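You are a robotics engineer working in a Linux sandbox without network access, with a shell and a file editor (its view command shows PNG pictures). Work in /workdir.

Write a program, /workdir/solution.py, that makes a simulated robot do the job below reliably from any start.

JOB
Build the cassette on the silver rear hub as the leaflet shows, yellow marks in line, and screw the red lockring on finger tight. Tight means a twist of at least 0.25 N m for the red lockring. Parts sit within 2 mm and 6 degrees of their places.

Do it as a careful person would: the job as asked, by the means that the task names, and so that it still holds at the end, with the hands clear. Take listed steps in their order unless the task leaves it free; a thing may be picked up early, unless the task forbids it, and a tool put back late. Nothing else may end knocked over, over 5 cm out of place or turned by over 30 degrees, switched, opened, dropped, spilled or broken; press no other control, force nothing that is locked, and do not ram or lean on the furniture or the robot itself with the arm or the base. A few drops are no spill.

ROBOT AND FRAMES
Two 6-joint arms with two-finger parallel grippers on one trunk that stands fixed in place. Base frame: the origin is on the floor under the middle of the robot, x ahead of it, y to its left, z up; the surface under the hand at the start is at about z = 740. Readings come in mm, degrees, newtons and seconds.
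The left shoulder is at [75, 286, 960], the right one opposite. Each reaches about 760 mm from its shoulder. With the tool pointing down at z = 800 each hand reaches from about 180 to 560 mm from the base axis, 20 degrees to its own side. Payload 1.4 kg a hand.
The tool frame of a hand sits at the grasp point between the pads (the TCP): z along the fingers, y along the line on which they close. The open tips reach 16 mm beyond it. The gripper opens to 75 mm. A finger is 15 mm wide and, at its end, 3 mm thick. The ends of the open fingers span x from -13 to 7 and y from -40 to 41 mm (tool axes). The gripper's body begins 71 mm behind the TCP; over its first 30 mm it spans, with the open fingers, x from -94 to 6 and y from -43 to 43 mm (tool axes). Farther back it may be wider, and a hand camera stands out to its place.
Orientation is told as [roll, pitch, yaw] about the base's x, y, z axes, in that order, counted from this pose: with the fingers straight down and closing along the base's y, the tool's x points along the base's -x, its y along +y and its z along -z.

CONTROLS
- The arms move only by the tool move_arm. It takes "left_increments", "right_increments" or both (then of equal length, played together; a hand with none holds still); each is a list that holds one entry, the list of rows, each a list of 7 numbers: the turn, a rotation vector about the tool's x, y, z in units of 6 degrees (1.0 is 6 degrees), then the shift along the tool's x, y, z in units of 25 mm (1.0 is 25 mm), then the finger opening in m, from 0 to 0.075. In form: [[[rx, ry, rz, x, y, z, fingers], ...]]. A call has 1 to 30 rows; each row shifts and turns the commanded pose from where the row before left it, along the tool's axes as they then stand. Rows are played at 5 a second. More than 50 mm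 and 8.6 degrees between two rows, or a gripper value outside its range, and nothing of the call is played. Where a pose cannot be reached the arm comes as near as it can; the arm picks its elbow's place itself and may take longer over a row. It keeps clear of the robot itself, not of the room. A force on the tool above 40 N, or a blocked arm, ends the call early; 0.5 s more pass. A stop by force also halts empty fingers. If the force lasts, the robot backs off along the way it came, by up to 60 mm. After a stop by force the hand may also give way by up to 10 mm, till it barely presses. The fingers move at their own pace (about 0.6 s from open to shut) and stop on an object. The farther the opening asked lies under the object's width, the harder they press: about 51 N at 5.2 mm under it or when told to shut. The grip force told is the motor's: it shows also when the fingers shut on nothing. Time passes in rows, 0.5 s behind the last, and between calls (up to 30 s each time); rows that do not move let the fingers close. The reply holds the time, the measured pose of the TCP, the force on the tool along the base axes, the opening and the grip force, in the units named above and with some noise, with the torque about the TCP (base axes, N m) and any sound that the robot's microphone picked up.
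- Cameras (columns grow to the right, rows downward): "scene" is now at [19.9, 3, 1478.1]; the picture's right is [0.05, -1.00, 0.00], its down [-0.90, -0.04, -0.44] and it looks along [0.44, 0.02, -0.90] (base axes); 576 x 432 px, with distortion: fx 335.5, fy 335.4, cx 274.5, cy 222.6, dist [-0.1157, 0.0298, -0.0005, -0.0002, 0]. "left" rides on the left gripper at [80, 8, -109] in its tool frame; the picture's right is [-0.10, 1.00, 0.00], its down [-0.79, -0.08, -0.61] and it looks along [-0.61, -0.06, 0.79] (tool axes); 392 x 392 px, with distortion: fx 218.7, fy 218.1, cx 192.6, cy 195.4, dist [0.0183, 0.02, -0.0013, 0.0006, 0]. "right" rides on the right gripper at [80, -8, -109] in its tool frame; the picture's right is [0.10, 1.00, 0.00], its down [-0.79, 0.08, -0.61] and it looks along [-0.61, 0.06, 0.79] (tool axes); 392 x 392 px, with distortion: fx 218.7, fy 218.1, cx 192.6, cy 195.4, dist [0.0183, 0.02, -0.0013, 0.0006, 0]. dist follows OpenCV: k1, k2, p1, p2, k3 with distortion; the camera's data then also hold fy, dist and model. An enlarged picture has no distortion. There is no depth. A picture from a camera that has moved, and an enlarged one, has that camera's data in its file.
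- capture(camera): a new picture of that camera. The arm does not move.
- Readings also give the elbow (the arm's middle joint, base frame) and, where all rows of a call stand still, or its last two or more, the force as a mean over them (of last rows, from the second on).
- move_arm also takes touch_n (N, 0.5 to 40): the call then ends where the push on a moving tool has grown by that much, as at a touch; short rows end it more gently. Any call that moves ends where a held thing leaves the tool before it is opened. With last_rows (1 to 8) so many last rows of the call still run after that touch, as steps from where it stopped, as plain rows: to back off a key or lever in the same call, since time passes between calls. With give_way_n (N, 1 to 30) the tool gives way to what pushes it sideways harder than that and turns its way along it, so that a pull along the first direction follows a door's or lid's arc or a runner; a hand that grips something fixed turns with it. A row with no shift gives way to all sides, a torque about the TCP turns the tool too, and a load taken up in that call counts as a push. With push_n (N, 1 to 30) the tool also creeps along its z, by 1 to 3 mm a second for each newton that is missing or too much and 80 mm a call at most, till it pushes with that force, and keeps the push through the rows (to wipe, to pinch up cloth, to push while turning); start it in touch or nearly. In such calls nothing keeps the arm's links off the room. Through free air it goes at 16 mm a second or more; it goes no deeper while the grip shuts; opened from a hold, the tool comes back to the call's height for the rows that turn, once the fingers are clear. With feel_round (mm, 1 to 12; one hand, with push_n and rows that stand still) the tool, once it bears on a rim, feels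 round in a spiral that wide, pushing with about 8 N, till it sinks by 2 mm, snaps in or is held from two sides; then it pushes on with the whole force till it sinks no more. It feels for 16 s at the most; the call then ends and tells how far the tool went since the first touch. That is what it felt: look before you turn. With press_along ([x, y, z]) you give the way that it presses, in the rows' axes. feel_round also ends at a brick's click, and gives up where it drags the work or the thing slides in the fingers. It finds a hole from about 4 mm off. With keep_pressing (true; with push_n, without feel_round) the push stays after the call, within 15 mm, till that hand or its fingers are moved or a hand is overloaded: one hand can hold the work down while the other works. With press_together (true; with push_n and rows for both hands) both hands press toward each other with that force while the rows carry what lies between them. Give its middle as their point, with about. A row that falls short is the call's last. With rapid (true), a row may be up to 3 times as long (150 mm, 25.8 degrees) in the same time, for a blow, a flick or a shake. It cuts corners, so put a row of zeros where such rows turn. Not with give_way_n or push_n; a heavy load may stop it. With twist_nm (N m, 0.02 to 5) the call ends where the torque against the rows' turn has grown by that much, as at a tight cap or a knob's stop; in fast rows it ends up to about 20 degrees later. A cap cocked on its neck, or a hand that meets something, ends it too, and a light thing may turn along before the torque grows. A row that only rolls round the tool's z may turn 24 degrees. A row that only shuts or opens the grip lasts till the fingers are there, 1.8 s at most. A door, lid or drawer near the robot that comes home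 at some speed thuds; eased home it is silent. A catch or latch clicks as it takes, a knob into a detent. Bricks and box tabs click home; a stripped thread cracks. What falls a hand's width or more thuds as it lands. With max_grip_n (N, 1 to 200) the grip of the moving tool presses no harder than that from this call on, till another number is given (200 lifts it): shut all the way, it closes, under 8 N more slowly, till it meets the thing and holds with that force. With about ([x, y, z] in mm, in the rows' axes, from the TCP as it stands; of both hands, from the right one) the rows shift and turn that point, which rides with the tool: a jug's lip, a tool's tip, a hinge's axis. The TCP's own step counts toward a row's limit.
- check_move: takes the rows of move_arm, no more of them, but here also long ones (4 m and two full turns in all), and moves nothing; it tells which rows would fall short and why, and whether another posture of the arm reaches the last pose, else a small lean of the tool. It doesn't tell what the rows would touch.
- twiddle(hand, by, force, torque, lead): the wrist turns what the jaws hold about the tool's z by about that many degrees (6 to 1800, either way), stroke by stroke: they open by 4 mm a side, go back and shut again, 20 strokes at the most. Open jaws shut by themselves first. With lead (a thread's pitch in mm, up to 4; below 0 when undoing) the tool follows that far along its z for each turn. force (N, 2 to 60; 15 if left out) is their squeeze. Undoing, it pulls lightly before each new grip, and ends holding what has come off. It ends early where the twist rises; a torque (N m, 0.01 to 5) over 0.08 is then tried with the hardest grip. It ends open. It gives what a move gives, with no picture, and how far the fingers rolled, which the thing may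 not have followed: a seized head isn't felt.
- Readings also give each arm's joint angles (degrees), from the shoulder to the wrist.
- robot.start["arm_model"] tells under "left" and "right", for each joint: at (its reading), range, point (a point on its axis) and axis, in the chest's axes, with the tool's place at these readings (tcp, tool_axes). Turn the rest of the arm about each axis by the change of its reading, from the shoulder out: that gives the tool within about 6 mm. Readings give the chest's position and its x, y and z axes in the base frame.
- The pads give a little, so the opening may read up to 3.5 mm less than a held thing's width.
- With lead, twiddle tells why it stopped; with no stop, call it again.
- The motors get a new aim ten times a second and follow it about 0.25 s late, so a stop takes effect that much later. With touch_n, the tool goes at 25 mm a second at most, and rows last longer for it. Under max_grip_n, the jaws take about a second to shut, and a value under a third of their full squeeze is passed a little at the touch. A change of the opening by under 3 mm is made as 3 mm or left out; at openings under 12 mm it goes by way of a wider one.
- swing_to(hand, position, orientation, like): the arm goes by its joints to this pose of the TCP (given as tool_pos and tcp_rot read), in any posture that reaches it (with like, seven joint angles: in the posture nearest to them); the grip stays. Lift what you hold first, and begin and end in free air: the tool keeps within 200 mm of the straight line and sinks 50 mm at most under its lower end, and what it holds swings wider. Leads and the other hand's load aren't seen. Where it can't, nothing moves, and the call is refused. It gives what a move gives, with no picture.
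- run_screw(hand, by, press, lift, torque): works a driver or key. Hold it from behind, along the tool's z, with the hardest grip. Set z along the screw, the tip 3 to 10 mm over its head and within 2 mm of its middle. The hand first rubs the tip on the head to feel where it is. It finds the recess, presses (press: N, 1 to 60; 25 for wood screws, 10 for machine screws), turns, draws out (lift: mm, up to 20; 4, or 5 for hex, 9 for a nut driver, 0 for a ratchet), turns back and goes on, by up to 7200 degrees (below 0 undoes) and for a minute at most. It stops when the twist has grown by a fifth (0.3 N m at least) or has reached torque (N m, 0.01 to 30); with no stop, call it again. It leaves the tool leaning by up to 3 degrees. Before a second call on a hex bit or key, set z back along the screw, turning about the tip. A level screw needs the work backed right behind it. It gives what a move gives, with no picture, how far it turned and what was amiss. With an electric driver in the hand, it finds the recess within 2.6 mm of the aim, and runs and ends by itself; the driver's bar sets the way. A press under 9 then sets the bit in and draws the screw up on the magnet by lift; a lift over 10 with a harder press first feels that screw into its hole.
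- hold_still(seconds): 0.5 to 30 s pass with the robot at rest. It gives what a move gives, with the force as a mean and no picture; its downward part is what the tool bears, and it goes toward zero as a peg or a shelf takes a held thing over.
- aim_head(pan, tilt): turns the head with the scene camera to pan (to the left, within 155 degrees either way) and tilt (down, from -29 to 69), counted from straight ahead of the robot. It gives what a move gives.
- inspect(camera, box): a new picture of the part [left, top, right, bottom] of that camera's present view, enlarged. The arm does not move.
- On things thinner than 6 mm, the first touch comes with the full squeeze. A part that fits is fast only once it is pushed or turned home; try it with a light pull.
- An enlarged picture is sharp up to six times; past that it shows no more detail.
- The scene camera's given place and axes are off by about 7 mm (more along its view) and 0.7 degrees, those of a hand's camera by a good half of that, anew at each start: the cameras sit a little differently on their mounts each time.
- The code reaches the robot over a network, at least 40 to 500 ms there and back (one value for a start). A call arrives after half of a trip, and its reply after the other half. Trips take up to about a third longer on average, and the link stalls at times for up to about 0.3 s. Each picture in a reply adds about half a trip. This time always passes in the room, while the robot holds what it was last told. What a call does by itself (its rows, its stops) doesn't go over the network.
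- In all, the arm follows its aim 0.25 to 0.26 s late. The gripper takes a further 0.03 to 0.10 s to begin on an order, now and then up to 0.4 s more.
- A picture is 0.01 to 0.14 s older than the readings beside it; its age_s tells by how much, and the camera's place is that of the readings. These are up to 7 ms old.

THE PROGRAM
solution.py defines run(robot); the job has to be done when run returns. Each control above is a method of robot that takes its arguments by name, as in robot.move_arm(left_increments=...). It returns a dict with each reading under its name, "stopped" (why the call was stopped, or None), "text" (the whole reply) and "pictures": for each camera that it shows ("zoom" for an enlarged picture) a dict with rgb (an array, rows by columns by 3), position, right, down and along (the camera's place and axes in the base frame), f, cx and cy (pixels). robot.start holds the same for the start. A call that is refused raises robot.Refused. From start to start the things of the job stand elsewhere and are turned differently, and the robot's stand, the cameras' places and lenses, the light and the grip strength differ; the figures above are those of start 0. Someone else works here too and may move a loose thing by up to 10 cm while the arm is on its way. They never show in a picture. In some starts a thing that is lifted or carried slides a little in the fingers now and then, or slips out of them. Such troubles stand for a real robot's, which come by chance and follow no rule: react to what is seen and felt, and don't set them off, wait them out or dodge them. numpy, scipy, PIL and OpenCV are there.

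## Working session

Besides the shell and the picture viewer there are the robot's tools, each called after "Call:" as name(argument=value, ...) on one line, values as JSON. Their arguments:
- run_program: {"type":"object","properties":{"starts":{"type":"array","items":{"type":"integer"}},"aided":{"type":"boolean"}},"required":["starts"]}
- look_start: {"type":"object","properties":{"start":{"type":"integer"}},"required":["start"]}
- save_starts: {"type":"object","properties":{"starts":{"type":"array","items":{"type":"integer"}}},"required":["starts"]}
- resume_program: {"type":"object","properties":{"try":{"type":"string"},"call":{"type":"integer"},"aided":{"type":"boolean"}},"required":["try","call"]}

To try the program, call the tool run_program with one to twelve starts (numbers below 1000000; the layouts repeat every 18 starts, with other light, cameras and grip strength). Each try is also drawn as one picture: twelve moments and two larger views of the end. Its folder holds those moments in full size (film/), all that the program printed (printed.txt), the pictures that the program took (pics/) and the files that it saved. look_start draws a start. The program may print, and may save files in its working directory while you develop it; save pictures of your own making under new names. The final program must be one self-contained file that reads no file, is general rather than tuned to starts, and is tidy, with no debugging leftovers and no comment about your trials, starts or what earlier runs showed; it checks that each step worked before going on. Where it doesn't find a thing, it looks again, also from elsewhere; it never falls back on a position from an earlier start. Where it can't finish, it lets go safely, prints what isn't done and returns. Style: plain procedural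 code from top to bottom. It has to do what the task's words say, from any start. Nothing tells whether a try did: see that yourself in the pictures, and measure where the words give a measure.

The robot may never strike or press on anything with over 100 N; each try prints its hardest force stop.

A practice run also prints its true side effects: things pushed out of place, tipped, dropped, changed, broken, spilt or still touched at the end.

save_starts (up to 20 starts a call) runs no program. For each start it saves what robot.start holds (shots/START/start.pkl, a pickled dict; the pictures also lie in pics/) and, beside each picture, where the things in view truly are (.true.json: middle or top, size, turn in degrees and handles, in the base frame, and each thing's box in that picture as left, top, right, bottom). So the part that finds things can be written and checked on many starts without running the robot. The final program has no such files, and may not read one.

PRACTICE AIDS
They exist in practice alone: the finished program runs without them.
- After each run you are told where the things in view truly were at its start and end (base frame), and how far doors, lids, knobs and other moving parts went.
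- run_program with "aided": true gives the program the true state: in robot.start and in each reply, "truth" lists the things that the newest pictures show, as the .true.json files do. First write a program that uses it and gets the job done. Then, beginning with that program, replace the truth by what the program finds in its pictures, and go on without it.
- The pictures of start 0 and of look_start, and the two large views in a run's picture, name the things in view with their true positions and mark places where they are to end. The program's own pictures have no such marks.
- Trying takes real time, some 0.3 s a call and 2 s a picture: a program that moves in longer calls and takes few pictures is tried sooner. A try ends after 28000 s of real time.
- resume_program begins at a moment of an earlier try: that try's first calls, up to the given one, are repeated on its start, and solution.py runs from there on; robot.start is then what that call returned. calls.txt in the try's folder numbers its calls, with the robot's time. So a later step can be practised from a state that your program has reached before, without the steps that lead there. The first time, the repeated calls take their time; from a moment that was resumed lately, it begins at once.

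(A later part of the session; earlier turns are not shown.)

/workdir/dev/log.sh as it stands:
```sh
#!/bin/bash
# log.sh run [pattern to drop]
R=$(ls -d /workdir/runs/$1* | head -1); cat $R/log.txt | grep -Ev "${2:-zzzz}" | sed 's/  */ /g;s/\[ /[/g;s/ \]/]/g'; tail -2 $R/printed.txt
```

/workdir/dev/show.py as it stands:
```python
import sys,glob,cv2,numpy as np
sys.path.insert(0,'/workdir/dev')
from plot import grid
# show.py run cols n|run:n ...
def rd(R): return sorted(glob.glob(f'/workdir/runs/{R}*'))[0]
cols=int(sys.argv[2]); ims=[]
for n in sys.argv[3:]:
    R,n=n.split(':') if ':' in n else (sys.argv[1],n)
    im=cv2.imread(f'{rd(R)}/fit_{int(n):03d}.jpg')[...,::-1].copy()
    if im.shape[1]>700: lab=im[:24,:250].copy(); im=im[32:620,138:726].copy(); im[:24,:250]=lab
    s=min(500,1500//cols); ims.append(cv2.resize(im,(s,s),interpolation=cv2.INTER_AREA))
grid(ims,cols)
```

Call:
run_program(starts=[36,37,38,39,40,41,42,43,44,45,46,47], aided=true)

```text
start 36: the program ran to its end; ended at 581 s after 461 calls; force stops 0; side effects: none; picture: runs/034_start36/film.png
truly, at the start (base frame, mm): twenty-eight-tooth sprocket middle [450.0, 320.0, 770.0], turned -78.0 degrees; black spacer ring middle [275.0, -130.0, 772.0], turned -90.0 degrees; twenty-four-tooth sprocket middle [455.0, 165.0, 770.0], turned -105.0 degrees; black spacer ring middle [275.0, -205.0, 772.0], turned -90.0 degrees; twenty-one-tooth sprocket middle [290.0, 330.0, 770.0], turned -70.0 degrees; black spacer ring middle [275.0, -280.0, 772.0], turned -90.0 degrees; nineteen-tooth sprocket middle [305.0, 205.0, 770.0], turned -98.0 degrees; black spacer ring middle [360.0, -130.0, 772.0], turned -90.0 degrees; seventeen-tooth sprocket middle [465.0, -145.0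, 770.0], turned -76.0 degrees; black spacer ring middle [360.0, -205.0, 772.0], turned -90.0 degrees; fifteen-tooth sprocket middle [290.0, 95.0, 770.0], turned -108.0 degrees; black spacer ring middle [360.0, -280.0, 772.0], turned -90.0 degrees; thirteen-tooth sprocket middle [470.0, -340.0, 770.0], turned -81.0 degrees; eleven-tooth sprocket middle [470.0, -248.0, 771.0], turned -102.0 degrees; red lockring middle [325.0, -355.0, 766.0], turned -90.0 degrees; cassette job board middle [375.0, -5.0, 756.0], turned -90.0 degrees
truly, at the end (base frame, mm): twenty-eight-tooth sprocket middle [435.0, -5.0, 851.0], turned -89.0 degrees; black spacer ring middle [435.0, -5.0, 859.0], turned -86.0 degrees; twenty-four-tooth sprocket middle [435.0, -5.0, 856.0], turned -90.0 degrees; black spacer ring middle [275.0, -205.0, 772.0], turned -90.0 degrees; twenty-one-tooth sprocket middle [435.0, -5.0, 861.0], turned -90.0 degrees; black spacer ring middle [275.0, -280.0, 772.0], turned -90.0 degrees; nineteen-tooth sprocket middle [305.0, 205.0, 770.0], turned -98.0 degrees; black spacer ring middle [435.0, -5.0, 854.0], turned -90.0 degrees; seventeen-tooth sprocket middle [465.0, -145.0, 770.0], turned -76.0 degrees; black spacer ring middle [360.0, -205.0, 772.0], turned -90.0 degrees; fifteen-tooth sprocket middle [290.0, 95.0, 770.0], turned -108.0 degrees; black spacer ring middle [360.0, -280.0, 772.0], turned -90.0 degrees; thirteen-tooth sprocket middle [470.0, -340.0, 770.0], turned -81.0 degrees; eleven-tooth sprocket middle [470.0, -248.0, 771.0], turned -102.0 degrees; red lockring middle [325.0, -355.0, 766.0], turned -90.0 degrees
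Looking again, because the left hand's camera can't make out the hub.
Looking again, because the hub can't be found.
Stopped, because the hub can't be found. Not done: putting on the spacer, putting on the 19-tooth sprocket, putting on the spacer, putting on the 17-tooth sprocket, putting on the spacer, putting on the 15-tooth sprocket, putting on the spacer, putting on the 13-tooth sprocket, putting on the 11-tooth sprocket, putting on the lockring, tightening the lockring.

start 37: the program ran to its end; ended at 1419 s after 774 calls; force stops 0; side effects: none; picture: runs/034_start37/film.png
truly, at the start (base frame, mm): twenty-eight-tooth sprocket middle [500.0, 320.0, 770.0], turned -78.0 degrees; black spacer ring middle [325.0, -130.0, 772.0], turned -90.0 degrees; twenty-four-tooth sprocket middle [505.0, 165.0, 770.0], turned -105.0 degrees; black spacer ring middle [325.0, -205.0, 772.0], turned -90.0 degrees; twenty-one-tooth sprocket middle [340.0, 330.0, 770.0], turned -70.0 degrees; black spacer ring middle [325.0, -280.0, 772.0], turned -90.0 degrees; nineteen-tooth sprocket middle [355.0, 205.0, 770.0], turned -98.0 degrees; black spacer ring middle [410.0, -130.0, 772.0], turned -90.0 degrees; seventeen-tooth sprocket middle [515.0, -145.0, 770.0], turned -76.0 degrees; black spacer ring middle [410.0, -205.0, 772.0], turned -90.0 degrees; fifteen-tooth sprocket middle [340.0, 95.0, 770.0], turned -108.0 degrees; black spacer ring middle [410.0, -280.0, 772.0], turned -90.0 degrees; thirteen-tooth sprocket middle [520.0, -340.0, 770.0], turned -81.0 degrees; eleven-tooth sprocket middle [520.0, -248.0, 771.0], turned -102.0 degrees; red lockring middle [375.0, -355.0, 766.0], turned -90.0 degrees; cassette job board middle [425.0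, -5.0, 756.0], turned -90.0 degrees
truly, at the end (base frame, mm): twenty-eight-tooth sprocket middle [485.0, -4.0, 848.0], turned -90.0 degrees; black spacer ring middle [485.0, -4.0, 855.0], turned -91.0 degrees; twenty-four-tooth sprocket middle [485.0, -4.0, 853.0], turned -91.0 degrees; black spacer ring middle [485.0, -5.0, 864.0], turned -91.0 degrees; twenty-one-tooth sprocket middle [485.0, -4.0, 857.0], turned -91.0 degrees; black spacer ring middle [485.0, -4.0, 874.0], turned -91.0 degrees; nineteen-tooth sprocket middle [485.0, -4.0, 862.0], turned -91.0 degrees; black spacer ring middle [485.0, -4.0, 850.0], turned -91.0 degrees; seventeen-tooth sprocket middle [485.0, -4.0, 867.0], turned -91.0 degrees; black spacer ring middle [485.0, -4.0, 860.0], turned -91.0 degrees; fifteen-tooth sprocket middle [485.0, -4.0, 871.0], turned -91.0 degrees; black spacer ring middle [485.0, -4.0, 869.0], turned -91.0 degrees; thirteen-tooth sprocket middle [485.0, -4.0, 876.0], turned -91.0 degrees; eleven-tooth sprocket middle [485.0, -4.0, 879.0], turned -91.0 degrees; red lockring middle [485.0, -4.0, 881.0], turned -144.0 degrees
Looking again, because the right hand's camera can't make out the hub.
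The cassette is built and the lockring is tight.

start 38: the program ran to its end; ended at 1480 s after 915 calls; force stops 0; side effects: none; picture: runs/034_start38/film.png
truly, at the start (base frame, mm): twenty-eight-tooth sprocket middle [450.0, 270.0, 770.0], turned -78.0 degrees; black spacer ring middle [275.0, -180.0, 772.0], turned -90.0 degrees; twenty-four-tooth sprocket middle [455.0, 115.0, 770.0], turned -105.0 degrees; black spacer ring middle [275.0, -255.0, 772.0], turned -90.0 degrees; twenty-one-tooth sprocket middle [290.0, 280.0, 770.0], turned -70.0 degrees; black spacer ring middle [275.0, -330.0, 772.0], turned -90.0 degrees; nineteen-tooth sprocket middle [305.0, 155.0, 770.0], turned -98.0 degrees; black spacer ring middle [360.0, -180.0, 772.0], turned -90.0 degrees; seventeen-tooth sprocket middle [465.0, -195.0, 770.0], turned -76.0 degrees; black spacer ring middle [360.0, -255.0, 772.0], turned -90.0 degrees; fifteen-tooth sprocket middle [290.0, 45.0, 770.0], turned -108.0 degrees; black spacer ring middle [360.0, -330.0, 772.0], turned -90.0 degrees; thirteen-tooth sprocket middle [470.0, -390.0, 770.0], turned -81.0 degrees; eleven-tooth sprocket middle [470.0, -298.0, 771.0], turned -102.0 degrees; red lockring middle [325.0, -405.0, 766.0], turned -90.0 degrees; cassette job board middle [375.0, -55.0, 756.0], turned -90.0 degrees
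truly, at the end (base frame, mm): twenty-eight-tooth sprocket middle [435.0, -55.0, 848.0], turned -90.0 degrees; black spacer ring middle [434.0, -55.0, 874.0], turned -88.0 degrees; twenty-four-tooth sprocket middle [434.0, -55.0, 853.0], turned -91.0 degrees; black spacer ring middle [435.0, -55.0, 860.0], turned -89.0 degrees; twenty-one-tooth sprocket middle [434.0, -55.0, 857.0], turned -91.0 degrees; nineteen-tooth sprocket middle [434.0, -55.0, 862.0], turned -91.0 degrees; black spacer ring middle [435.0, -55.0, 850.0], turned -88.0 degrees; seventeen-tooth sprocket middle [435.0, -55.0, 867.0], turned -91.0 degrees; black spacer ring middle [434.0, -55.0, 855.0], turned -90.0 degrees; fifteen-tooth sprocket middle [434.0, -55.0, 871.0], turned -91.0 degrees; black spacer ring middle [434.0, -55.0, 864.0], turned -90.0 degrees; thirteen-tooth sprocket middle [434.0, -55.0, 876.0], turned -91.0 degrees; eleven-tooth sprocket middle [434.0, -55.0, 879.0], turned -91.0 degrees; red lockring middle [434.0, -55.0, 881.0], turned -159.0 degrees
Looking again, because the spacer can't be found.
The cassette is built and the lockring is tight.

start 39: the program ran to its end; ended at 309 s after 177 calls; force stops 0; side effects: none; picture: runs/034_start39/film.png
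truly, at the start (base frame, mm): twenty-eight-tooth sprocket middle [500.0, 420.0, 770.0], turned -78.0 degrees; black spacer ring middle [325.0, -30.0, 772.0], turned -90.0 degrees; twenty-four-tooth sprocket middle [505.0, 265.0, 770.0], turned -105.0 degrees; black spacer ring middle [325.0, -105.0, 772.0], turned -90.0 degrees; twenty-one-tooth sprocket middle [340.0, 430.0, 770.0], turned -70.0 degrees; black spacer ring middle [325.0, -180.0, 772.0], turned -90.0 degrees; nineteen-tooth sprocket middle [355.0, 305.0, 770.0], turned -98.0 degrees; black spacer ring middle [410.0, -30.0, 772.0], turned -90.0 degrees; seventeen-tooth sprocket middle [515.0, -45.0, 770.0], turned -76.0 degrees; black spacer ring middle [410.0, -105.0, 772.0], turned -90.0 degrees; fifteen-tooth sprocket middle [340.0, 195.0, 770.0], turned -108.0 degrees; black spacer ring middle [410.0, -180.0, 772.0], turned -90.0 degrees; thirteen-tooth sprocket middle [520.0, -240.0, 770.0], turned -81.0 degrees; eleven-tooth sprocket middle [520.0, -148.0, 771.0], turned -102.0 degrees; red lockring middle [375.0, -255.0, 766.0], turned -90.0 degrees; cassette job board middle [425.0, 95.0, 756.0], turned -90.0 degrees
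truly, at the end (base frame, mm): twenty-eight-tooth sprocket middle [485.0, 95.0, 848.0], turned -90.0 degrees; black spacer ring middle [325.0, -30.0, 772.0], turned -90.0 degrees; twenty-four-tooth sprocket middle [485.0, 95.0, 853.0], turned -90.0 degrees; black spacer ring middle [325.0, -105.0, 772.0], turned -90.0 degrees; twenty-one-tooth sprocket middle [340.0, 430.0, 770.0], turned -70.0 degrees; black spacer ring middle [325.0, -180.0, 772.0], turned -90.0 degrees; nineteen-tooth sprocket middle [355.0, 305.0, 770.0], turned -98.0 degrees; black spacer ring middle [485.0, 95.0, 850.0], turned -92.0 degrees; seventeen-tooth sprocket middle [515.0, -45.0, 770.0], turned -76.0 degrees; black spacer ring middle [410.0, -105.0, 772.0], turned -90.0 degrees; fifteen-tooth sprocket middle [340.0, 195.0, 770.0], turned -108.0 degrees; black spacer ring middle [410.0, -180.0, 772.0], turned -90.0 degrees; thirteen-tooth sprocket middle [520.0, -240.0, 770.0], turned -81.0 degrees; eleven-tooth sprocket middle [520.0, -148.0, 771.0], turned -102.0 degrees; red lockring middle [375.0, -255.0, 766.0], turned -90.0 degrees; silver rear hub middle [485.0, 95.0, 819.0], turned -90.0 degrees
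Looking again, because the left arm was short of its aim.
Looking again, because the left arm was short of its aim.
Stopped, because the left arm was short of its aim. Not done: putting on the spacer, putting on the 21-tooth sprocket, putting on the spacer, putting on the 19-tooth sprocket, putting on the spacer, putting on the 17-tooth sprocket, putting on the spacer, putting on the 15-tooth sprocket, putting on the spacer, putting on the 13-tooth sprocket, putting on the 11-tooth sprocket, putting on the lockring, tightening the lockring.

start 40: the program ran to its end; ended at 943 s after 717 calls; force stops 0; side effects: none; picture: runs/034_start40/film.png
truly, at the start (base frame, mm): twenty-eight-tooth sprocket middle [450.0, 370.0, 770.0], turned -78.0 degrees; black spacer ring middle [275.0, -80.0, 772.0], turned -90.0 degrees; twenty-four-tooth sprocket middle [455.0, 215.0, 770.0], turned -105.0 degrees; black spacer ring middle [275.0, -155.0, 772.0], turned -90.0 degrees; twenty-one-tooth sprocket middle [290.0, 380.0, 770.0], turned -70.0 degrees; black spacer ring middle [275.0, -230.0, 772.0], turned -90.0 degrees; nineteen-tooth sprocket middle [305.0, 255.0, 770.0], turned -98.0 degrees; black spacer ring middle [360.0, -80.0, 772.0], turned -90.0 degrees; seventeen-tooth sprocket middle [465.0, -95.0, 770.0], turned -76.0 degrees; black spacer ring middle [360.0, -155.0, 772.0], turned -90.0 degrees; fifteen-tooth sprocket middle [290.0, 145.0, 770.0], turned -108.0 degrees; black spacer ring middle [360.0, -230.0, 772.0], turned -90.0 degrees; thirteen-tooth sprocket middle [470.0, -290.0, 770.0], turned -81.0 degrees; eleven-tooth sprocket middle [470.0, -198.0, 771.0], turned -102.0 degrees; red lockring middle [325.0, -305.0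, 766.0], turned -90.0 degrees; silver rear hub middle [435.0, 45.0, 819.0], turned -90.0 degrees
truly, at the end (base frame, mm): twenty-eight-tooth sprocket middle [435.0, 45.0, 848.0], turned -90.0 degrees; black spacer ring middle [275.0, -80.0, 772.0], turned -90.0 degrees; twenty-four-tooth sprocket middle [435.0, 45.0, 853.0], turned -90.0 degrees; black spacer ring middle [275.0, -155.0, 772.0], turned -90.0 degrees; twenty-one-tooth sprocket middle [435.0, 45.0, 857.0], turned -90.0 degrees; black spacer ring middle [275.0, -230.0, 772.0], turned -90.0 degrees; nineteen-tooth sprocket middle [295.0, 263.0, 768.0], turned -61.0 degrees; black spacer ring middle [435.0, 45.0, 850.0], turned -90.0 degrees; seventeen-tooth sprocket middle [465.0, -95.0, 770.0], turned -76.0 degrees; black spacer ring middle [435.0, 45.0, 855.0], turned -90.0 degrees; fifteen-tooth sprocket middle [297.0, 143.0, 770.0], turned -107.0 degrees; black spacer ring middle [435.0, 45.0, 860.0], turned -90.0 degrees; thirteen-tooth sprocket middle [470.0, -290.0, 770.0], turned -81.0 degrees; eleven-tooth sprocket middle [470.0, -198.0, 771.0], turned -102.0 degrees; red lockring middle [325.0, -305.0, 766.0], turned -90.0 degrees
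Looking again, because the left arm was short of its aim.
Looking again, because the 19-tooth sprocket can't be found.
Looking again, because the 19-tooth sprocket can't be found.
Stopped, because the 19-tooth sprocket can't be found. Not done: putting on the 19-tooth sprocket, putting on the spacer, putting on the 17-tooth sprocket, putting on the spacer, putting on the 15-tooth sprocket, putting on the spacer, putting on the 13-tooth sprocket, putting on the 11-tooth sprocket, putting on the lockring, tightening the lockring.

start 41: the program ran to its end; ended at 855 s after 588 calls; force stops 0; side effects: none; picture: runs/034_start41/film.png
truly, at the start (base frame, mm): twenty-eight-tooth sprocket middle [450.0, 320.0, 770.0], turned -78.0 degrees; black spacer ring middle [275.0, -130.0, 772.0], turned -90.0 degrees; twenty-four-tooth sprocket middle [455.0, 165.0, 770.0], turned -105.0 degrees; black spacer ring middle [275.0, -205.0, 772.0], turned -90.0 degrees; twenty-one-tooth sprocket middle [290.0, 330.0, 770.0], turned -70.0 degrees; black spacer ring middle [275.0, -280.0, 772.0], turned -90.0 degrees; nineteen-tooth sprocket middle [305.0, 205.0, 770.0], turned -98.0 degrees; black spacer ring middle [360.0, -130.0, 772.0], turned -90.0 degrees; seventeen-tooth sprocket middle [465.0, -145.0, 770.0], turned -76.0 degrees; black spacer ring middle [360.0, -205.0, 772.0], turned -90.0 degrees; fifteen-tooth sprocket middle [290.0, 95.0, 770.0], turned -108.0 degrees; black spacer ring middle [360.0, -280.0, 772.0], turned -90.0 degrees; thirteen-tooth sprocket middle [470.0, -340.0, 770.0], turned -81.0 degrees; eleven-tooth sprocket middle [470.0, -248.0, 771.0], turned -102.0 degrees; red lockring middle [325.0, -355.0, 766.0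], turned -90.0 degrees; silver rear hub middle [435.0, -5.0, 819.0], turned -90.0 degrees
truly, at the end (base frame, mm): twenty-eight-tooth sprocket middle [435.0, -5.0, 848.0], turned -90.0 degrees; black spacer ring middle [275.0, -130.0, 772.0], turned -90.0 degrees; twenty-four-tooth sprocket middle [435.0, -5.0, 853.0], turned -90.0 degrees; twenty-one-tooth sprocket middle [435.0, -5.0, 857.0], turned -90.0 degrees; nineteen-tooth sprocket middle [435.0, -5.0, 862.0], turned -90.0 degrees; black spacer ring middle [435.0, -5.0, 850.0], turned -90.0 degrees; seventeen-tooth sprocket middle [435.0, -5.0, 867.0], turned -90.0 degrees; black spacer ring middle [435.0, -5.0, 855.0], turned -90.0 degrees; fifteen-tooth sprocket middle [435.0, -5.0, 871.0], turned -90.0 degrees; thirteen-tooth sprocket middle [470.0, -340.0, 770.0], turned -81.0 degrees; eleven-tooth sprocket middle [470.0, -248.0, 771.0], turned -102.0 degrees; red lockring middle [325.0, -355.0, 766.0], turned -90.0 degrees
Looking again, because the spacer can't be found.
Looking again, because neither hand can bring the spacer to the hub.
Stopped, because neither hand can bring the spacer to the hub. Not done: putting on the spacer, putting on the 13-tooth sprocket, putting on the 11-tooth sprocket, putting on the lockring, tightening the lockring.

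start 42: the program ran to its end; ended at 1632 s after 937 calls; force stops 0; side effects: none; picture: runs/034_start42/film.png
truly, at the start (base frame, mm): twenty-eight-tooth sprocket middle [550.0, 270.0, 770.0], turned -78.0 degrees; black spacer ring middle [375.0, -180.0, 772.0], turned -90.0 degrees; twenty-four-tooth sprocket middle [555.0, 115.0, 770.0], turned -105.0 degrees; black spacer ring middle [375.0, -255.0, 772.0], turned -90.0 degrees; twenty-one-tooth sprocket middle [390.0, 280.0, 770.0], turned -70.0 degrees; black spacer ring middle [375.0, -330.0, 772.0], turned -90.0 degrees; nineteen-tooth sprocket middle [405.0, 155.0, 770.0], turned -98.0 degrees; black spacer ring middle [460.0, -180.0, 772.0], turned -90.0 degrees; seventeen-tooth sprocket middle [565.0, -195.0, 770.0], turned -76.0 degrees; black spacer ring middle [460.0, -255.0, 772.0], turned -90.0 degrees; fifteen-tooth sprocket middle [390.0, 45.0, 770.0], turned -108.0 degrees; black spacer ring middle [460.0, -330.0, 772.0], turned -90.0 degrees; thirteen-tooth sprocket middle [570.0, -390.0, 770.0], turned -81.0 degrees; eleven-tooth sprocket middle [570.0, -298.0, 771.0], turned -102.0 degrees; red lockring middle [425.0, -405.0, 766.0], turned -90.0 degrees
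truly, at the end (base frame, mm): twenty-eight-tooth sprocket middle [536.0, -55.0, 848.0], turned -90.0 degrees; twenty-four-tooth sprocket middle [536.0, -55.0, 853.0], turned -91.0 degrees; twenty-one-tooth sprocket middle [536.0, -55.0, 857.0], turned -91.0 degrees; black spacer ring middle [535.0, -55.0, 874.0], turned -92.0 degrees; nineteen-tooth sprocket middle [536.0, -55.0, 862.0], turned -91.0 degrees; seventeen-tooth sprocket middle [536.0, -55.0, 867.0], turned -91.0 degrees; fifteen-tooth sprocket middle [536.0, -55.0, 871.0], turned -91.0 degrees; thirteen-tooth sprocket middle [536.0, -55.0, 876.0], turned -91.0 degrees; eleven-tooth sprocket middle [536.0, -55.0, 879.0], turned -91.0 degrees; red lockring middle [536.0, -55.0, 881.0], turned -147.0 degrees
The cassette is built and the lockring is tight.

start 43: the program ran to its end; ended at 1950 s after 1095 calls; force stops 0; side effects: none; picture: runs/034_start43/film.png
truly, at the start (base frame, mm): twenty-eight-tooth sprocket middle [500.0, 270.0, 770.0], turned -78.0 degrees; black spacer ring middle [325.0, -180.0, 772.0], turned -90.0 degrees; twenty-four-tooth sprocket middle [505.0, 115.0, 770.0], turned -105.0 degrees; black spacer ring middle [325.0, -255.0, 772.0], turned -90.0 degrees; twenty-one-tooth sprocket middle [340.0, 280.0, 770.0], turned -70.0 degrees; black spacer ring middle [325.0, -330.0, 772.0], turned -90.0 degrees; nineteen-tooth sprocket middle [355.0, 155.0, 770.0], turned -98.0 degrees; black spacer ring middle [410.0, -180.0, 772.0], turned -90.0 degrees; seventeen-tooth sprocket middle [515.0, -195.0, 770.0], turned -76.0 degrees; black spacer ring middle [410.0, -255.0, 772.0], turned -90.0 degrees; fifteen-tooth sprocket middle [340.0,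 45.0, 770.0], turned -108.0 degrees; black spacer ring middle [410.0, -330.0, 772.0], turned -90.0 degrees; thirteen-tooth sprocket middle [520.0, -390.0, 770.0], turned -81.0 degrees; eleven-tooth sprocket middle [520.0, -298.0, 771.0], turned -102.0 degrees; red lockring middle [375.0, -405.0, 766.0], turned -90.0 degrees; cassette job board middle [425.0, -55.0, 756.0], turned -90.0 degrees
truly, at the end (base frame, mm): twenty-eight-tooth sprocket middle [485.0, -54.0, 848.0], turned -90.0 degrees; black spacer ring middle [485.0, -54.0, 855.0], turned -90.0 degrees; twenty-four-tooth sprocket middle [485.0, -54.0, 853.0], turned -90.0 degrees; black spacer ring middle [485.0, -54.0, 864.0], turned -90.0 degrees; twenty-one-tooth sprocket middle [485.0, -54.0, 857.0], turned -91.0 degrees; nineteen-tooth sprocket middle [485.0, -54.0, 862.0], turned -91.0 degrees; black spacer ring middle [485.0, -54.0, 850.0], turned -89.0 degrees; seventeen-tooth sprocket middle [485.0, -54.0, 867.0], turned -91.0 degrees; black spacer ring middle [485.0, -54.0, 860.0], turned -90.0 degrees; fifteen-tooth sprocket middle [485.0, -54.0, 871.0], turned -91.0 degrees; black spacer ring middle [485.0, -54.0, 869.0], turned -89.0 degrees; thirteen-tooth sprocket middle [485.0, -54.0, 876.0], turned -91.0 degrees; eleven-tooth sprocket middle [485.0, -54.0, 879.0], turned -91.0 degrees; red lockring middle [485.0, -54.0, 881.0], turned -142.0 degrees
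Looking again, because the 13-tooth sprocket doesn't go onto the splines.
Looking again, because the 13-tooth sprocket doesn't go onto the splines.
The cassette is built and the lockring is tight.

start 44: the program ran to its end; ended at 1613 s after 787 calls; force stops 0; side effects: none; picture: runs/034_start44/film.png
truly, at the start (base frame, mm): twenty-eight-tooth sprocket middle [550.0, 370.0, 770.0], turned -78.0 degrees; black spacer ring middle [375.0, -80.0, 772.0], turned -90.0 degrees; twenty-four-tooth sprocket middle [555.0, 215.0, 770.0], turned -105.0 degrees; black spacer ring middle [375.0, -155.0, 772.0], turned -90.0 degrees; twenty-one-tooth sprocket middle [390.0, 380.0, 770.0], turned -70.0 degrees; black spacer ring middle [375.0, -230.0, 772.0], turned -90.0 degrees; nineteen-tooth sprocket middle [405.0, 255.0, 770.0], turned -98.0 degrees; black spacer ring middle [460.0, -80.0, 772.0], turned -90.0 degrees; seventeen-tooth sprocket middle [565.0, -95.0, 770.0], turned -76.0 degrees; black spacer ring middle [460.0, -155.0, 772.0], turned -90.0 degrees; fifteen-tooth sprocket middle [390.0, 145.0, 770.0], turned -108.0 degrees; black spacer ring middle [460.0, -230.0, 772.0], turned -90.0 degrees; thirteen-tooth sprocket middle [570.0, -290.0, 770.0], turned -81.0 degrees; eleven-tooth sprocket middle [570.0, -198.0, 771.0], turned -102.0 degrees; red lockring middle [425.0, -305.0, 766.0], turned -90.0 degrees; cassette job board middle [475.0, 45.0, 756.0], turned -90.0 degrees
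truly, at the end (base frame, mm): twenty-eight-tooth sprocket middle [535.0, 45.0, 848.0], turned -90.0 degrees; black spacer ring middle [535.0, 45.0, 855.0], turned -92.0 degrees; twenty-four-tooth sprocket middle [535.0, 45.0, 853.0], turned -91.0 degrees; black spacer ring middle [535.0, 45.0, 864.0], turned -91.0 degrees; twenty-one-tooth sprocket middle [535.0, 45.0, 857.0], turned -91.0 degrees; black spacer ring middle [535.0, 45.0, 874.0], turned -91.0 degrees; nineteen-tooth sprocket middle [535.0, 45.0, 862.0], turned -91.0 degrees; black spacer ring middle [535.0, 45.0, 850.0], turned -91.0 degrees; seventeen-tooth sprocket middle [535.0, 45.0, 867.0], turned -91.0 degrees; black spacer ring middle [535.0, 45.0, 860.0], turned -91.0 degrees; fifteen-tooth sprocket middle [535.0, 45.0, 871.0], turned -91.0 degrees; black spacer ring middle [535.0, 45.0, 869.0], turned -90.0 degrees; thirteen-tooth sprocket middle [535.0, 45.0, 876.0], turned -91.0 degrees; eleven-tooth sprocket middle [535.0, 45.0, 879.0], turned -91.0 degrees; red lockring middle [535.0, 45.0, 881.0], turned -147.0 degrees
The cassette is built and the lockring is tight.

start 45: the program ran to its end; ended at 1858 s after 1014 calls; force stops 0; side effects: none; picture: runs/034_start45/film.png
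truly, at the start (base frame, mm): twenty-eight-tooth sprocket middle [550.0, 320.0, 770.0], turned -78.0 degrees; black spacer ring middle [375.0, -130.0, 772.0], turned -90.0 degrees; twenty-four-tooth sprocket middle [555.0, 165.0, 770.0], turned -105.0 degrees; black spacer ring middle [375.0, -205.0, 772.0], turned -90.0 degrees; twenty-one-tooth sprocket middle [390.0, 330.0, 770.0], turned -70.0 degrees; black spacer ring middle [375.0, -280.0, 772.0], turned -90.0 degrees; nineteen-tooth sprocket middle [405.0, 205.0, 770.0], turned -98.0 degrees; black spacer ring middle [460.0, -130.0, 772.0], turned -90.0 degrees; seventeen-tooth sprocket middle [565.0, -145.0, 770.0], turned -76.0 degrees; black spacer ring middle [460.0, -205.0, 772.0], turned -90.0 degrees; fifteen-tooth sprocket middle [390.0, 95.0, 770.0], turned -108.0 degrees; black spacer ring middle [460.0, -280.0, 772.0], turned -90.0 degrees; thirteen-tooth sprocket middle [570.0, -340.0, 770.0], turned -81.0 degrees; eleven-tooth sprocket middle [570.0, -248.0, 771.0], turned -102.0 degrees; red lockring middle [425.0, -355.0, 766.0], turned -90.0 degrees; cassette job board middle [475.0, -5.0, 756.0], turned -90.0 degrees
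truly, at the end (base frame, mm): twenty-eight-tooth sprocket middle [535.0, -5.0, 848.0], turned -90.0 degrees; black spacer ring middle [535.0, -5.0, 855.0], turned -91.0 degrees; twenty-four-tooth sprocket middle [535.0, -5.0, 853.0], turned -91.0 degrees; black spacer ring middle [536.0, -5.0, 864.0], turned -91.0 degrees; twenty-one-tooth sprocket middle [535.0, -5.0, 857.0], turned -91.0 degrees; black spacer ring middle [535.0, -5.0, 874.0], turned -89.0 degrees; nineteen-tooth sprocket middle [535.0, -5.0, 862.0], turned -91.0 degrees; black spacer ring middle [535.0, -5.0, 850.0], turned -90.0 degrees; seventeen-tooth sprocket middle [535.0, -5.0, 867.0], turned -91.0 degrees; black spacer ring middle [535.0, -5.0, 860.0], turned -92.0 degrees; fifteen-tooth sprocket middle [535.0, -5.0, 871.0], turned -90.0 degrees; black spacer ring middle [535.0, -5.0, 869.0], turned -91.0 degrees; thirteen-tooth sprocket middle [535.0, -5.0, 876.0], turned -91.0 degrees; eleven-tooth sprocket middle [535.0, -5.0, 879.0], turned -91.0 degrees; red lockring middle [535.0, -5.0, 881.0], turned -147.0 degrees
The cassette is built and the lockring is tight.

start 46: the program ran to its end; ended at 1640 s after 872 calls; force stops 0; side effects: none; picture: runs/034_start46/film.png
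truly, at the start (base frame, mm): twenty-eight-tooth sprocket middle [550.0, 370.0, 770.0], turned -78.0 degrees; black spacer ring middle [375.0, -80.0, 772.0], turned -90.0 degrees; twenty-four-tooth sprocket middle [555.0, 215.0, 770.0], turned -105.0 degrees; black spacer ring middle [375.0, -155.0, 772.0], turned -90.0 degrees; twenty-one-tooth sprocket middle [390.0, 380.0, 770.0], turned -70.0 degrees; black spacer ring middle [375.0, -230.0, 772.0], turned -90.0 degrees; nineteen-tooth sprocket middle [405.0, 255.0, 770.0], turned -98.0 degrees; black spacer ring middle [460.0, -80.0, 772.0], turned -90.0 degrees; seventeen-tooth sprocket middle [565.0, -95.0, 770.0], turned -76.0 degrees; black spacer ring middle [460.0, -155.0, 772.0], turned -90.0 degrees; fifteen-tooth sprocket middle [390.0, 145.0, 770.0], turned -108.0 degrees; black spacer ring middle [460.0, -230.0, 772.0], turned -90.0 degrees; thirteen-tooth sprocket middle [570.0, -290.0, 770.0], turned -81.0 degrees; eleven-tooth sprocket middle [570.0, -198.0, 771.0], turned -102.0 degrees; red lockring middle [425.0, -305.0, 766.0], turned -90.0 degrees; cassette job board middle [475.0, 45.0, 756.0], turned -90.0 degrees
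truly, at the end (base frame, mm): twenty-eight-tooth sprocket middle [535.0, 45.0, 848.0], turned -90.0 degrees; black spacer ring middle [535.0, 46.0, 855.0], turned -89.0 degrees; twenty-four-tooth sprocket middle [535.0, 45.0, 853.0], turned -90.0 degrees; black spacer ring middle [535.0, 45.0, 864.0], turned -90.0 degrees; twenty-one-tooth sprocket middle [535.0, 45.0, 857.0], turned -91.0 degrees; black spacer ring middle [535.0, 45.0, 874.0], turned -90.0 degrees; nineteen-tooth sprocket middle [535.0, 45.0, 862.0], turned -91.0 degrees; black spacer ring middle [535.0, 45.0, 850.0], turned -90.0 degrees; seventeen-tooth sprocket middle [535.0, 45.0, 867.0], turned -91.0 degrees; black spacer ring middle [535.0, 45.0, 860.0], turned -90.0 degrees; fifteen-tooth sprocket middle [535.0, 45.0, 871.0], turned -91.0 degrees; black spacer ring middle [535.0, 45.0, 869.0], turned -89.0 degrees; thirteen-tooth sprocket middle [535.0, 45.0, 876.0], turned -91.0 degrees; eleven-tooth sprocket middle [535.0, 45.0, 879.0], turned -91.0 degrees; red lockring middle [535.0, 45.0, 881.0], turned -143.0 degrees
Looking again, because there is no free way for the left arm.
The cassette is built and the lockring is tight.

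start 47: the program ran to its end; ended at 765 s after 478 calls; force stops 0; side effects: none; picture: runs/034_start47/film.png
truly, at the start (base frame, mm): twenty-eight-tooth sprocket middle [500.0, 270.0, 770.0], turned -78.0 degrees; black spacer ring middle [325.0, -180.0, 772.0], turned -90.0 degrees; twenty-four-tooth sprocket middle [505.0, 115.0, 770.0], turned -105.0 degrees; black spacer ring middle [325.0, -255.0, 772.0], turned -90.0 degrees; twenty-one-tooth sprocket middle [340.0, 280.0, 770.0], turned -70.0 degrees; black spacer ring middle [325.0, -330.0, 772.0], turned -90.0 degrees; nineteen-tooth sprocket middle [355.0, 155.0, 770.0], turned -98.0 degrees; black spacer ring middle [410.0, -180.0, 772.0], turned -90.0 degrees; seventeen-tooth sprocket middle [515.0, -195.0, 770.0], turned -76.0 degrees; black spacer ring middle [410.0, -255.0, 772.0], turned -90.0 degrees; fifteen-tooth sprocket middle [340.0, 45.0, 770.0], turned -108.0 degrees; black spacer ring middle [410.0, -330.0, 772.0], turned -90.0 degrees; thirteen-tooth sprocket middle [520.0, -390.0, 770.0], turned -81.0 degrees; eleven-tooth sprocket middle [520.0, -298.0, 771.0], turned -102.0 degrees; red lockring middle [375.0, -405.0, 766.0], turned -90.0 degrees; cassette job board middle [425.0, -55.0, 756.0], turned -90.0 degrees
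truly, at the end (base frame, mm): twenty-eight-tooth sprocket middle [485.0, -55.0, 848.0], turned -91.0 degrees; black spacer ring middle [485.0, -55.0, 855.0], turned -86.0 degrees; twenty-four-tooth sprocket middle [485.0, -55.0, 853.0], turned -91.0 degrees; black spacer ring middle [485.0, -55.0, 865.0], turned -88.0 degrees; twenty-one-tooth sprocket middle [485.0, -55.0, 857.0], turned -90.0 degrees; black spacer ring middle [325.0, -330.0, 772.0], turned -90.0 degrees; nineteen-tooth sprocket middle [485.0, -55.0, 862.0], turned -90.0 degrees; black spacer ring middle [485.0, -55.0, 850.0], turned -88.0 degrees; seventeen-tooth sprocket middle [509.0, -203.0, 769.0], turned -85.0 degrees; black spacer ring middle [485.0, -55.0, 860.0], turned -88.0 degrees; fifteen-tooth sprocket middle [340.0, 45.0, 770.0], turned -108.0 degrees; black spacer ring middle [410.0, -330.0, 772.0], turned -90.0 degrees; thirteen-tooth sprocket middle [520.0, -390.0, 770.0], turned -81.0 degrees; eleven-tooth sprocket middle [520.0, -298.0, 771.0], turned -102.0 degrees; red lockring middle [375.0, -405.0, 766.0], turned -90.0 degrees
Looking again, because the right arm was stopped in row 5 (right hand): the held thing left the tool; the commanded pose is now the measured one.
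Looking again, because the 17-tooth sprocket can't be made out on the hub.
Stopped, because the 17-tooth sprocket can't be made out on the hub. Not done: putting on the 17-tooth sprocket, putting on the spacer, putting on the 15-tooth sprocket, putting on the spacer, putting on the 13-tooth sprocket, putting on the 11-tooth sprocket, putting on the lockring, tightening the lockring.
```

```bash
cd /workdir; dev/log.sh 034_start36 'found|TRUTH|settled|mark|sight|close_in' | cut -c1-130 | sed -n '1,75p'
```

```text
[6 17s] cal 0.83 [-5.5 -2.3 1.2] [-0.3 0.1 -0.1]
[8 17s] cal 0.86 [0.7 -0.7 2.] [0.1 0.3 -0.]
[8 17s] CHECKPOINT 0_0 8
[104 54s] survey 15 [424. -3.8 884.9] -179.83 753.76
[106 74s] hub scene #1 0.85 [0.2 0.1 -0.3 0. 0. -0.]
[107 74s] hub hand #2 0.83 [11.8 -1.8 2.2 -2.3 2.4 -0.2]
[108 74s] hub hand #3 0.86 [0. -0.1 -0.2 -0. -0. -0.2]
[110 87s] hub scene #4 0.85 [0.1 -0. -0.2 0. 0. -0.]
[111 87s] hub hand #5 0.79 [13.1 -2. -4.1 -2.3 6.2 -2.]
[112 87s] hub hand #6 0.86 [0.3 0.4 -0.6 -0.1 0.1 -0.3]
[112 87s] PART 28 left [15. 11.1 0.9] 4.00
[113 87s] hub scene #7 0.85 [0. 0. -0. 0. 0. 0.]
[114 87s] hub hand #8 0.84 [-0. -0.1 0.3 -0. -0. -0.]
[115 87s] hub hand #9 0.86 [0. 0.1 -0.2 -0. -0. 0.]
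[124 120s] gripped 1.60
[125 122s] picked 1.60 [1. 1. -2.]
[128 128s] held #15 0.79 [-5.1 0.7 2.4 0.8 1. -1.]
[128 128s] on hub [5.5 -2.8 35.4] [-1.4 -2. -1.]
[131 134s] held #17 0.72 [-1.1 0.1 1.1 -0.1 0.1 -0.1]
[131 134s] on hub [1.7 -0.2 15.1] [-0.2 -1.1 0.]
[134 139s] held #19 0.81 [-0.7 -0.9 0.7 -0.1 0. -0.1]
[134 139s] on hub [1.9 1. 0.4] [0.1 -0.3 -0.1]
[137 144s] held #21 0.80 [0.3 0.3 -0.7 0.1 0. -0.]
[137 144s] on hub [0. -0.1 1.5] [-0.2 -0.4 0.]
[138 150s] lower -8 [-0.1 -0.1 -6.8] [0.1 -0.5 -0.] [-1.1 0.5 -0.8]
[139 154s] lower -26.85 [-0.7 -0.2 -24.5] [0.2 0.2 -0.1] [-0.9 0.1 -1.2]
[141 154s] held #23 0.79 [-0.4 -0.1 0.7 -0.1 -0.1 -0.1]
[141 154s] on hub [-0.3 -0. -23.8] [0.2 0.3 -0.2]
[145 160s] seated #25 0.86 [-0.2 -0.1 -0.6] [-0.2 -0. -0.1]
[145 160s] CHECKPOINT 1_0 145
[145 160s] PART spacer right [20.5 26.5 0.5] 0.00
[148 170s] hub scene #26 0.80 [0.5 -0.1 -0.9 0.2 0.1 -0.2]
[149 170s] hub hand #27 0.80 [-0.4 0.9 -0.4 -0.9 -0.7 -0.3]
[150 170s] hub hand #28 0.79 [0. -0.1 0.1 -0. 0. 0.]
[159 193s] gripped 41.60
[160 195s] picked 41.60 [-0.5 0.1 -0.7]
[162 199s] hub hand #33 0.71 [-1.7 1.6 -1.1 -0.9 -0.4 0.3]
[164 199s] held #36 0.65 [-0.1 0.2 1.1 0.5 0.4 0.]
[164 199s] on hub [-1.6 2. 41.5] [-1.8 -0.5 0.1]
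[166 205s] hub hand #37 0.74 [1.4 -1.7 0.2 0.1 -0.3 -0.2]
[168 205s] held #40 0.65 [-0.1 -0.1 0.1 -0.3 -0.2 0.]
[168 205s] on hub [0.5 -1.6 18.9] [0.3 -0.1 0.2]
[170 210s] hub hand #41 0.74 [-0.1 0.4 0.1 0. -0.1 0.1]
[172 210s] held #44 0.60 [-0.1 0.1 0.2 -0.1 0.4 0.]
[172 210s] on hub [1.1 0.7 0.5] [0.5 -0.7 0.]
[174 216s] hub hand #45 0.69 [-0.1 -0.1 0. 0. 0.1 -0.]
[176 216s] held #48 0.62 [0.1 -0.3 -0.1 0.2 -0.1 -0.]
[176 216s] on hub [-1.4 0.7 1.9] [-0.1 0.2 -0.2]
[178 220s] hub hand #49 0.72 [0.1 -0. -0. 0. -0. -0.]
[180 220s] held #52 0.61 [-0. 0.1 0. -0. -0.1 -0.]
[180 220s] on hub [-0.2 0.1 2.6] [0.1 0.2 -0.]
[181 227s] lower -8 [-1.6 -1. -0.2] [-0.4 0.9 0.1] [-0.7 -0.8 2.8]
[182 232s] lower -8 [1. -0.2 -7.8] [-0.3 0.3 -0.1] [-1.6 -2.3 -0.8]
[183 237s] lower -28.55 [-0.3 0.4 -25.6] [-0.1 0.1 -0.1] [0.2 0.9 1.2]
[184 237s] hub hand #53 0.75 [0.2 0. -0.2 -0.1 -0. -0.]
[186 237s] held #56 0.63 [0.2 -0.2 -0.2 -0.4 -0.3 -0.]
[186 237s] on hub [-0. 0.2 -26.4] [0.3 0.4 0.]
[190 243s] seated #58 0.82 [0.2 -0. -0.1] [0.8 0.4 -0.]
[190 243s] CHECKPOINT 2_0 190
[190 243s] PART 24 left [8.9 7.1 0.9] 4.00
[192 249s] hub scene #59 0.82 [0.1 -0. -0.1 0.1 0. 0.1]
[193 249s] hub hand #60 0.83 [0.1 0.5 2.1 -0.5 -0.2 -0.1]
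[194 249s] hub hand #61 0.84 [0.2 0.1 -0.1 0. -0. -0.]
[209 287s] gripped 1.10
[210 289s] picked 1.10 [0.6 -0.2 -2.7]
[213 296s] held #70 0.85 [-5.1 -0. 2.7 0.2 1.2 -1.5]
[213 296s] on hub [5. -1.8 38.8] [-0.4 -1.6 -1.6]
[216 301s] held #72 0.78 [-1.1 0.4 0.8 0.1 0.1 -0.1]
[216 301s] on hub [3.3 -0.8 13.2] [-0.5 -1.2 -0.1]
[219 306s] held #74 0.87 [-0.1 -0.1 0.3 -0. -0. -0.]
[219 306s] on hub [-0.4 -0.6 2.4] [-0. -0.2 0.1]
[220 312s] lower -8 [0.4 0.4 -4.8] [0.2 0. -0.4] [-0.1 1.1 -0.3]
[221 316s] lower -22.20 [-0.2 -0.1 -19.2] [0.2 0.3 -0.3] [0.4 0.4 -0.1]
[223 316s] held #76 0.81 [-0.7 -0.2 0.5 -0.1 -0.1 -0.2]
[223 316s] on hub [0.5 0.1 -18.7] [0.3 0.4 -0.5]
```

```bash
cd /workdir; dev/log.sh 034_start36 'found|TRUTH|settled|mark|sight|close_in|held|on hub|lower|hub hand' | cut -c1-130 | sed -n '20,75p'; dev/log.sh 034_start36 | grep TRUTH | head -3 | cut -c1-250
```

```text
[192 249s] hub scene #59 0.82 [0.1 -0. -0.1 0.1 0. 0.1]
[209 287s] gripped 1.10
[210 289s] picked 1.10 [0.6 -0.2 -2.7]
[227 321s] seated #78 0.72 [0.3 -0.1 0.6] [0.1 0.1 -0.]
[227 321s] CHECKPOINT 3_0 227
[227 321s] PART spacer right [12.8 23. 0.4] 0.00
[230 332s] hub scene #79 0.81 [0.2 -0. -0.2 0.1 -0.1 0.]
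[241 355s] gripped 41.00
[242 357s] picked 41.00 [0.9 0.5 -1.1]
[263 390s] seated #103 0.89 [-0.4 0.2 -0.5] [0.3 0.2 -0.]
[263 390s] CHECKPOINT 4_0 263
[263 390s] PART 21 left [9.4 7.4 0.9] 0.00
[265 397s] hub scene #104 0.76 [0.5 -0.2 -0.8 -0.2 -0.1 -0.1]
[276 423s] gripped 1.60
[277 425s] picked 1.60 [-0.6 0.4 -1.5]
[300 477s] seated #122 0.70 [0.6 -0.4 1.1] [0.1 0. 0.1]
[300 477s] CHECKPOINT 5_0 300
[300 477s] PART spacer right [21.8 43.1 0.5] 0.00
[302 484s] hub scene #123 0.46 [-0. 0.2 -0. -0. -0. 0.1]
[304 484s] TROUBLE the left hand's camera can't make out the hub
[305 484s] CHECKPOINT 5_1 305
[382 530s] CHECKPOINT 5_2 382
Looking again, because the hub can't be found.
Stopped, because the hub can't be found. Not done: putting on the spacer, putting on the 19-tooth sprocket, putting on the spacer,
[305 484s] TRUTH {'name': 'twenty-eight-tooth sprocket', 'centre': [435.0, -5.0, 851.0], 'yaw': -89.0, 'tilt': 9, 'foot_top_z': [837.0, 865.0]}
[305 484s] TRUTH {'name': 'black spacer ring', 'centre': [435.0, -5.0, 859.0], 'yaw': -86.0, 'tilt': 9, 'foot_top_z': [852.0, 865.0]}
[305 484s] TRUTH {'name': 'twenty-four-tooth sprocket', 'centre': [435.0, -5.0, 856.0], 'yaw': -90.0, 'tilt': 9, 'foot_top_z': [844.0, 868.0]}
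```

```bash
cd /workdir; dev/log.sh 034_start36 'found|TRUTH|mark|sight|close_in' | cut -c1-130 | grep -A42 '^\[277' ; sed -n '/^29[0-9] /p' runs/034_start36/texts.txt | cut -c1-200; python3 dev/show.py 034_start36 3 119 120 121 122 123 124
```

```text
[277 425s] picked 1.60 [-0.6 0.4 -1.5]
[280 432s] held #112 0.86 [-5.1 -1.9 -0.9 1. 0.9 1.8]
[280 432s] on hub [3.4 -0.9 36.3] [-1.2 -0.9 2.1]
[281 437s] settled [-0.1 0.3 -1.1 -0. -0.3 0.]
[283 437s] held #114 0.87 [-2. -0.6 0.2 -0.1 0. -0.3]
[283 437s] on hub [2. 0.4 18.] [0.1 0.3 -0.2]
[284 442s] settled [-0.8 -0. -0.7 0.1 0.7 -0.3]
[286 442s] held #116 0.82 [-0.3 0.2 0. -0.1 -0. 0.1]
[286 442s] on hub [1.2 -0.3 2.6] [-0. -0.7 -0.2]
[287 447s] settled [-0. -0.6 -1.1 0.1 0.1 0.2]
[289 447s] held #118 0.85 [0.4 0.6 -0. 0.1 0.2 -0.]
[289 447s] on hub [-0.5 0.2 1.9] [-0.1 -0.3 0.2]
[290 453s] lower -8 [-1.6 -0.2 -0.8] [0.2 0.8 -0.1] [-0.3 -0.3 2.5]
[291 458s] lower -8 [-1.4 -0.2 -1.] [0.4 0.5 -0.] [-0.2 -0.2 3.8]
[292 463s] lower -8 [1. 0.9 -1.] [0.5 0.9 -0.1] [0.7 0.6 2.]
[293 469s] lower -8 [1.2 -0.7 -9.9] [-0. -0.5 0.2] [0.1 0.4 0.4]
[294 472s] lower -17.55 [0.4 -0.6 -15.5] [0.1 0.7 -0.4] [0.3 1.3 0.1]
[296 472s] held #120 0.78 [-0.3 -0.4 0.8 -0.1 -0.1 0.8]
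[296 472s] on hub [0.8 -0.2 -14.7] [0.2 0.7 0.4]
[300 477s] seated #122 0.70 [0.6 -0.4 1.1] [0.1 0. 0.1]
[300 477s] CHECKPOINT 5_0 300
[300 477s] PART spacer right [21.8 43.1 0.5] 0.00
[302 484s] hub scene #123 0.46 [-0. 0.2 -0. -0. -0. 0.1]
[303 484s] hub hand #124 0.42 [2.8 -0.1 6.3 -2.7 1.4 -0.1]
[304 484s] hub hand #125 0.35 [0. -0.1 -0.2 -0.2 0.2 -0.]
[304 484s] TROUBLE the left hand's camera can't make out the hub
[305 484s] CHECKPOINT 5_1 305
[307 495s] settled [-0.8 0.4 -0.2 0. -0. 0.]
[309 504s] settled [0.6 0.3 -0.7 -0.3 -0.3 -0.]
[382 530s] CHECKPOINT 5_2 382
Looking again, because the hub can't be found.
Stopped, because the hub can't be found. Not done: putting on the spacer, putting on the 19-tooth sprocket, putting on the spacer,
290  ["left joints allow a turn about the tool's z of: [200.0, -30.0]"]
291  ["left joints allow a turn about the tool's z of: [200.0, -30.0]"]
292  ["left joints allow a turn about the tool's z of: [200.0, -30.0]"]
293  ["left joints allow a turn about the tool's z of: [200.0, -30.0]"]
294  ["left joints allow a turn about the tool's z of: [200.0, -30.0]"]
297  ["left joints allow a turn about the tool's z of: [200.0, -30.0]"]
298  ["left joints allow a turn about the tool's z of: [200.0, -30.0]"]
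```

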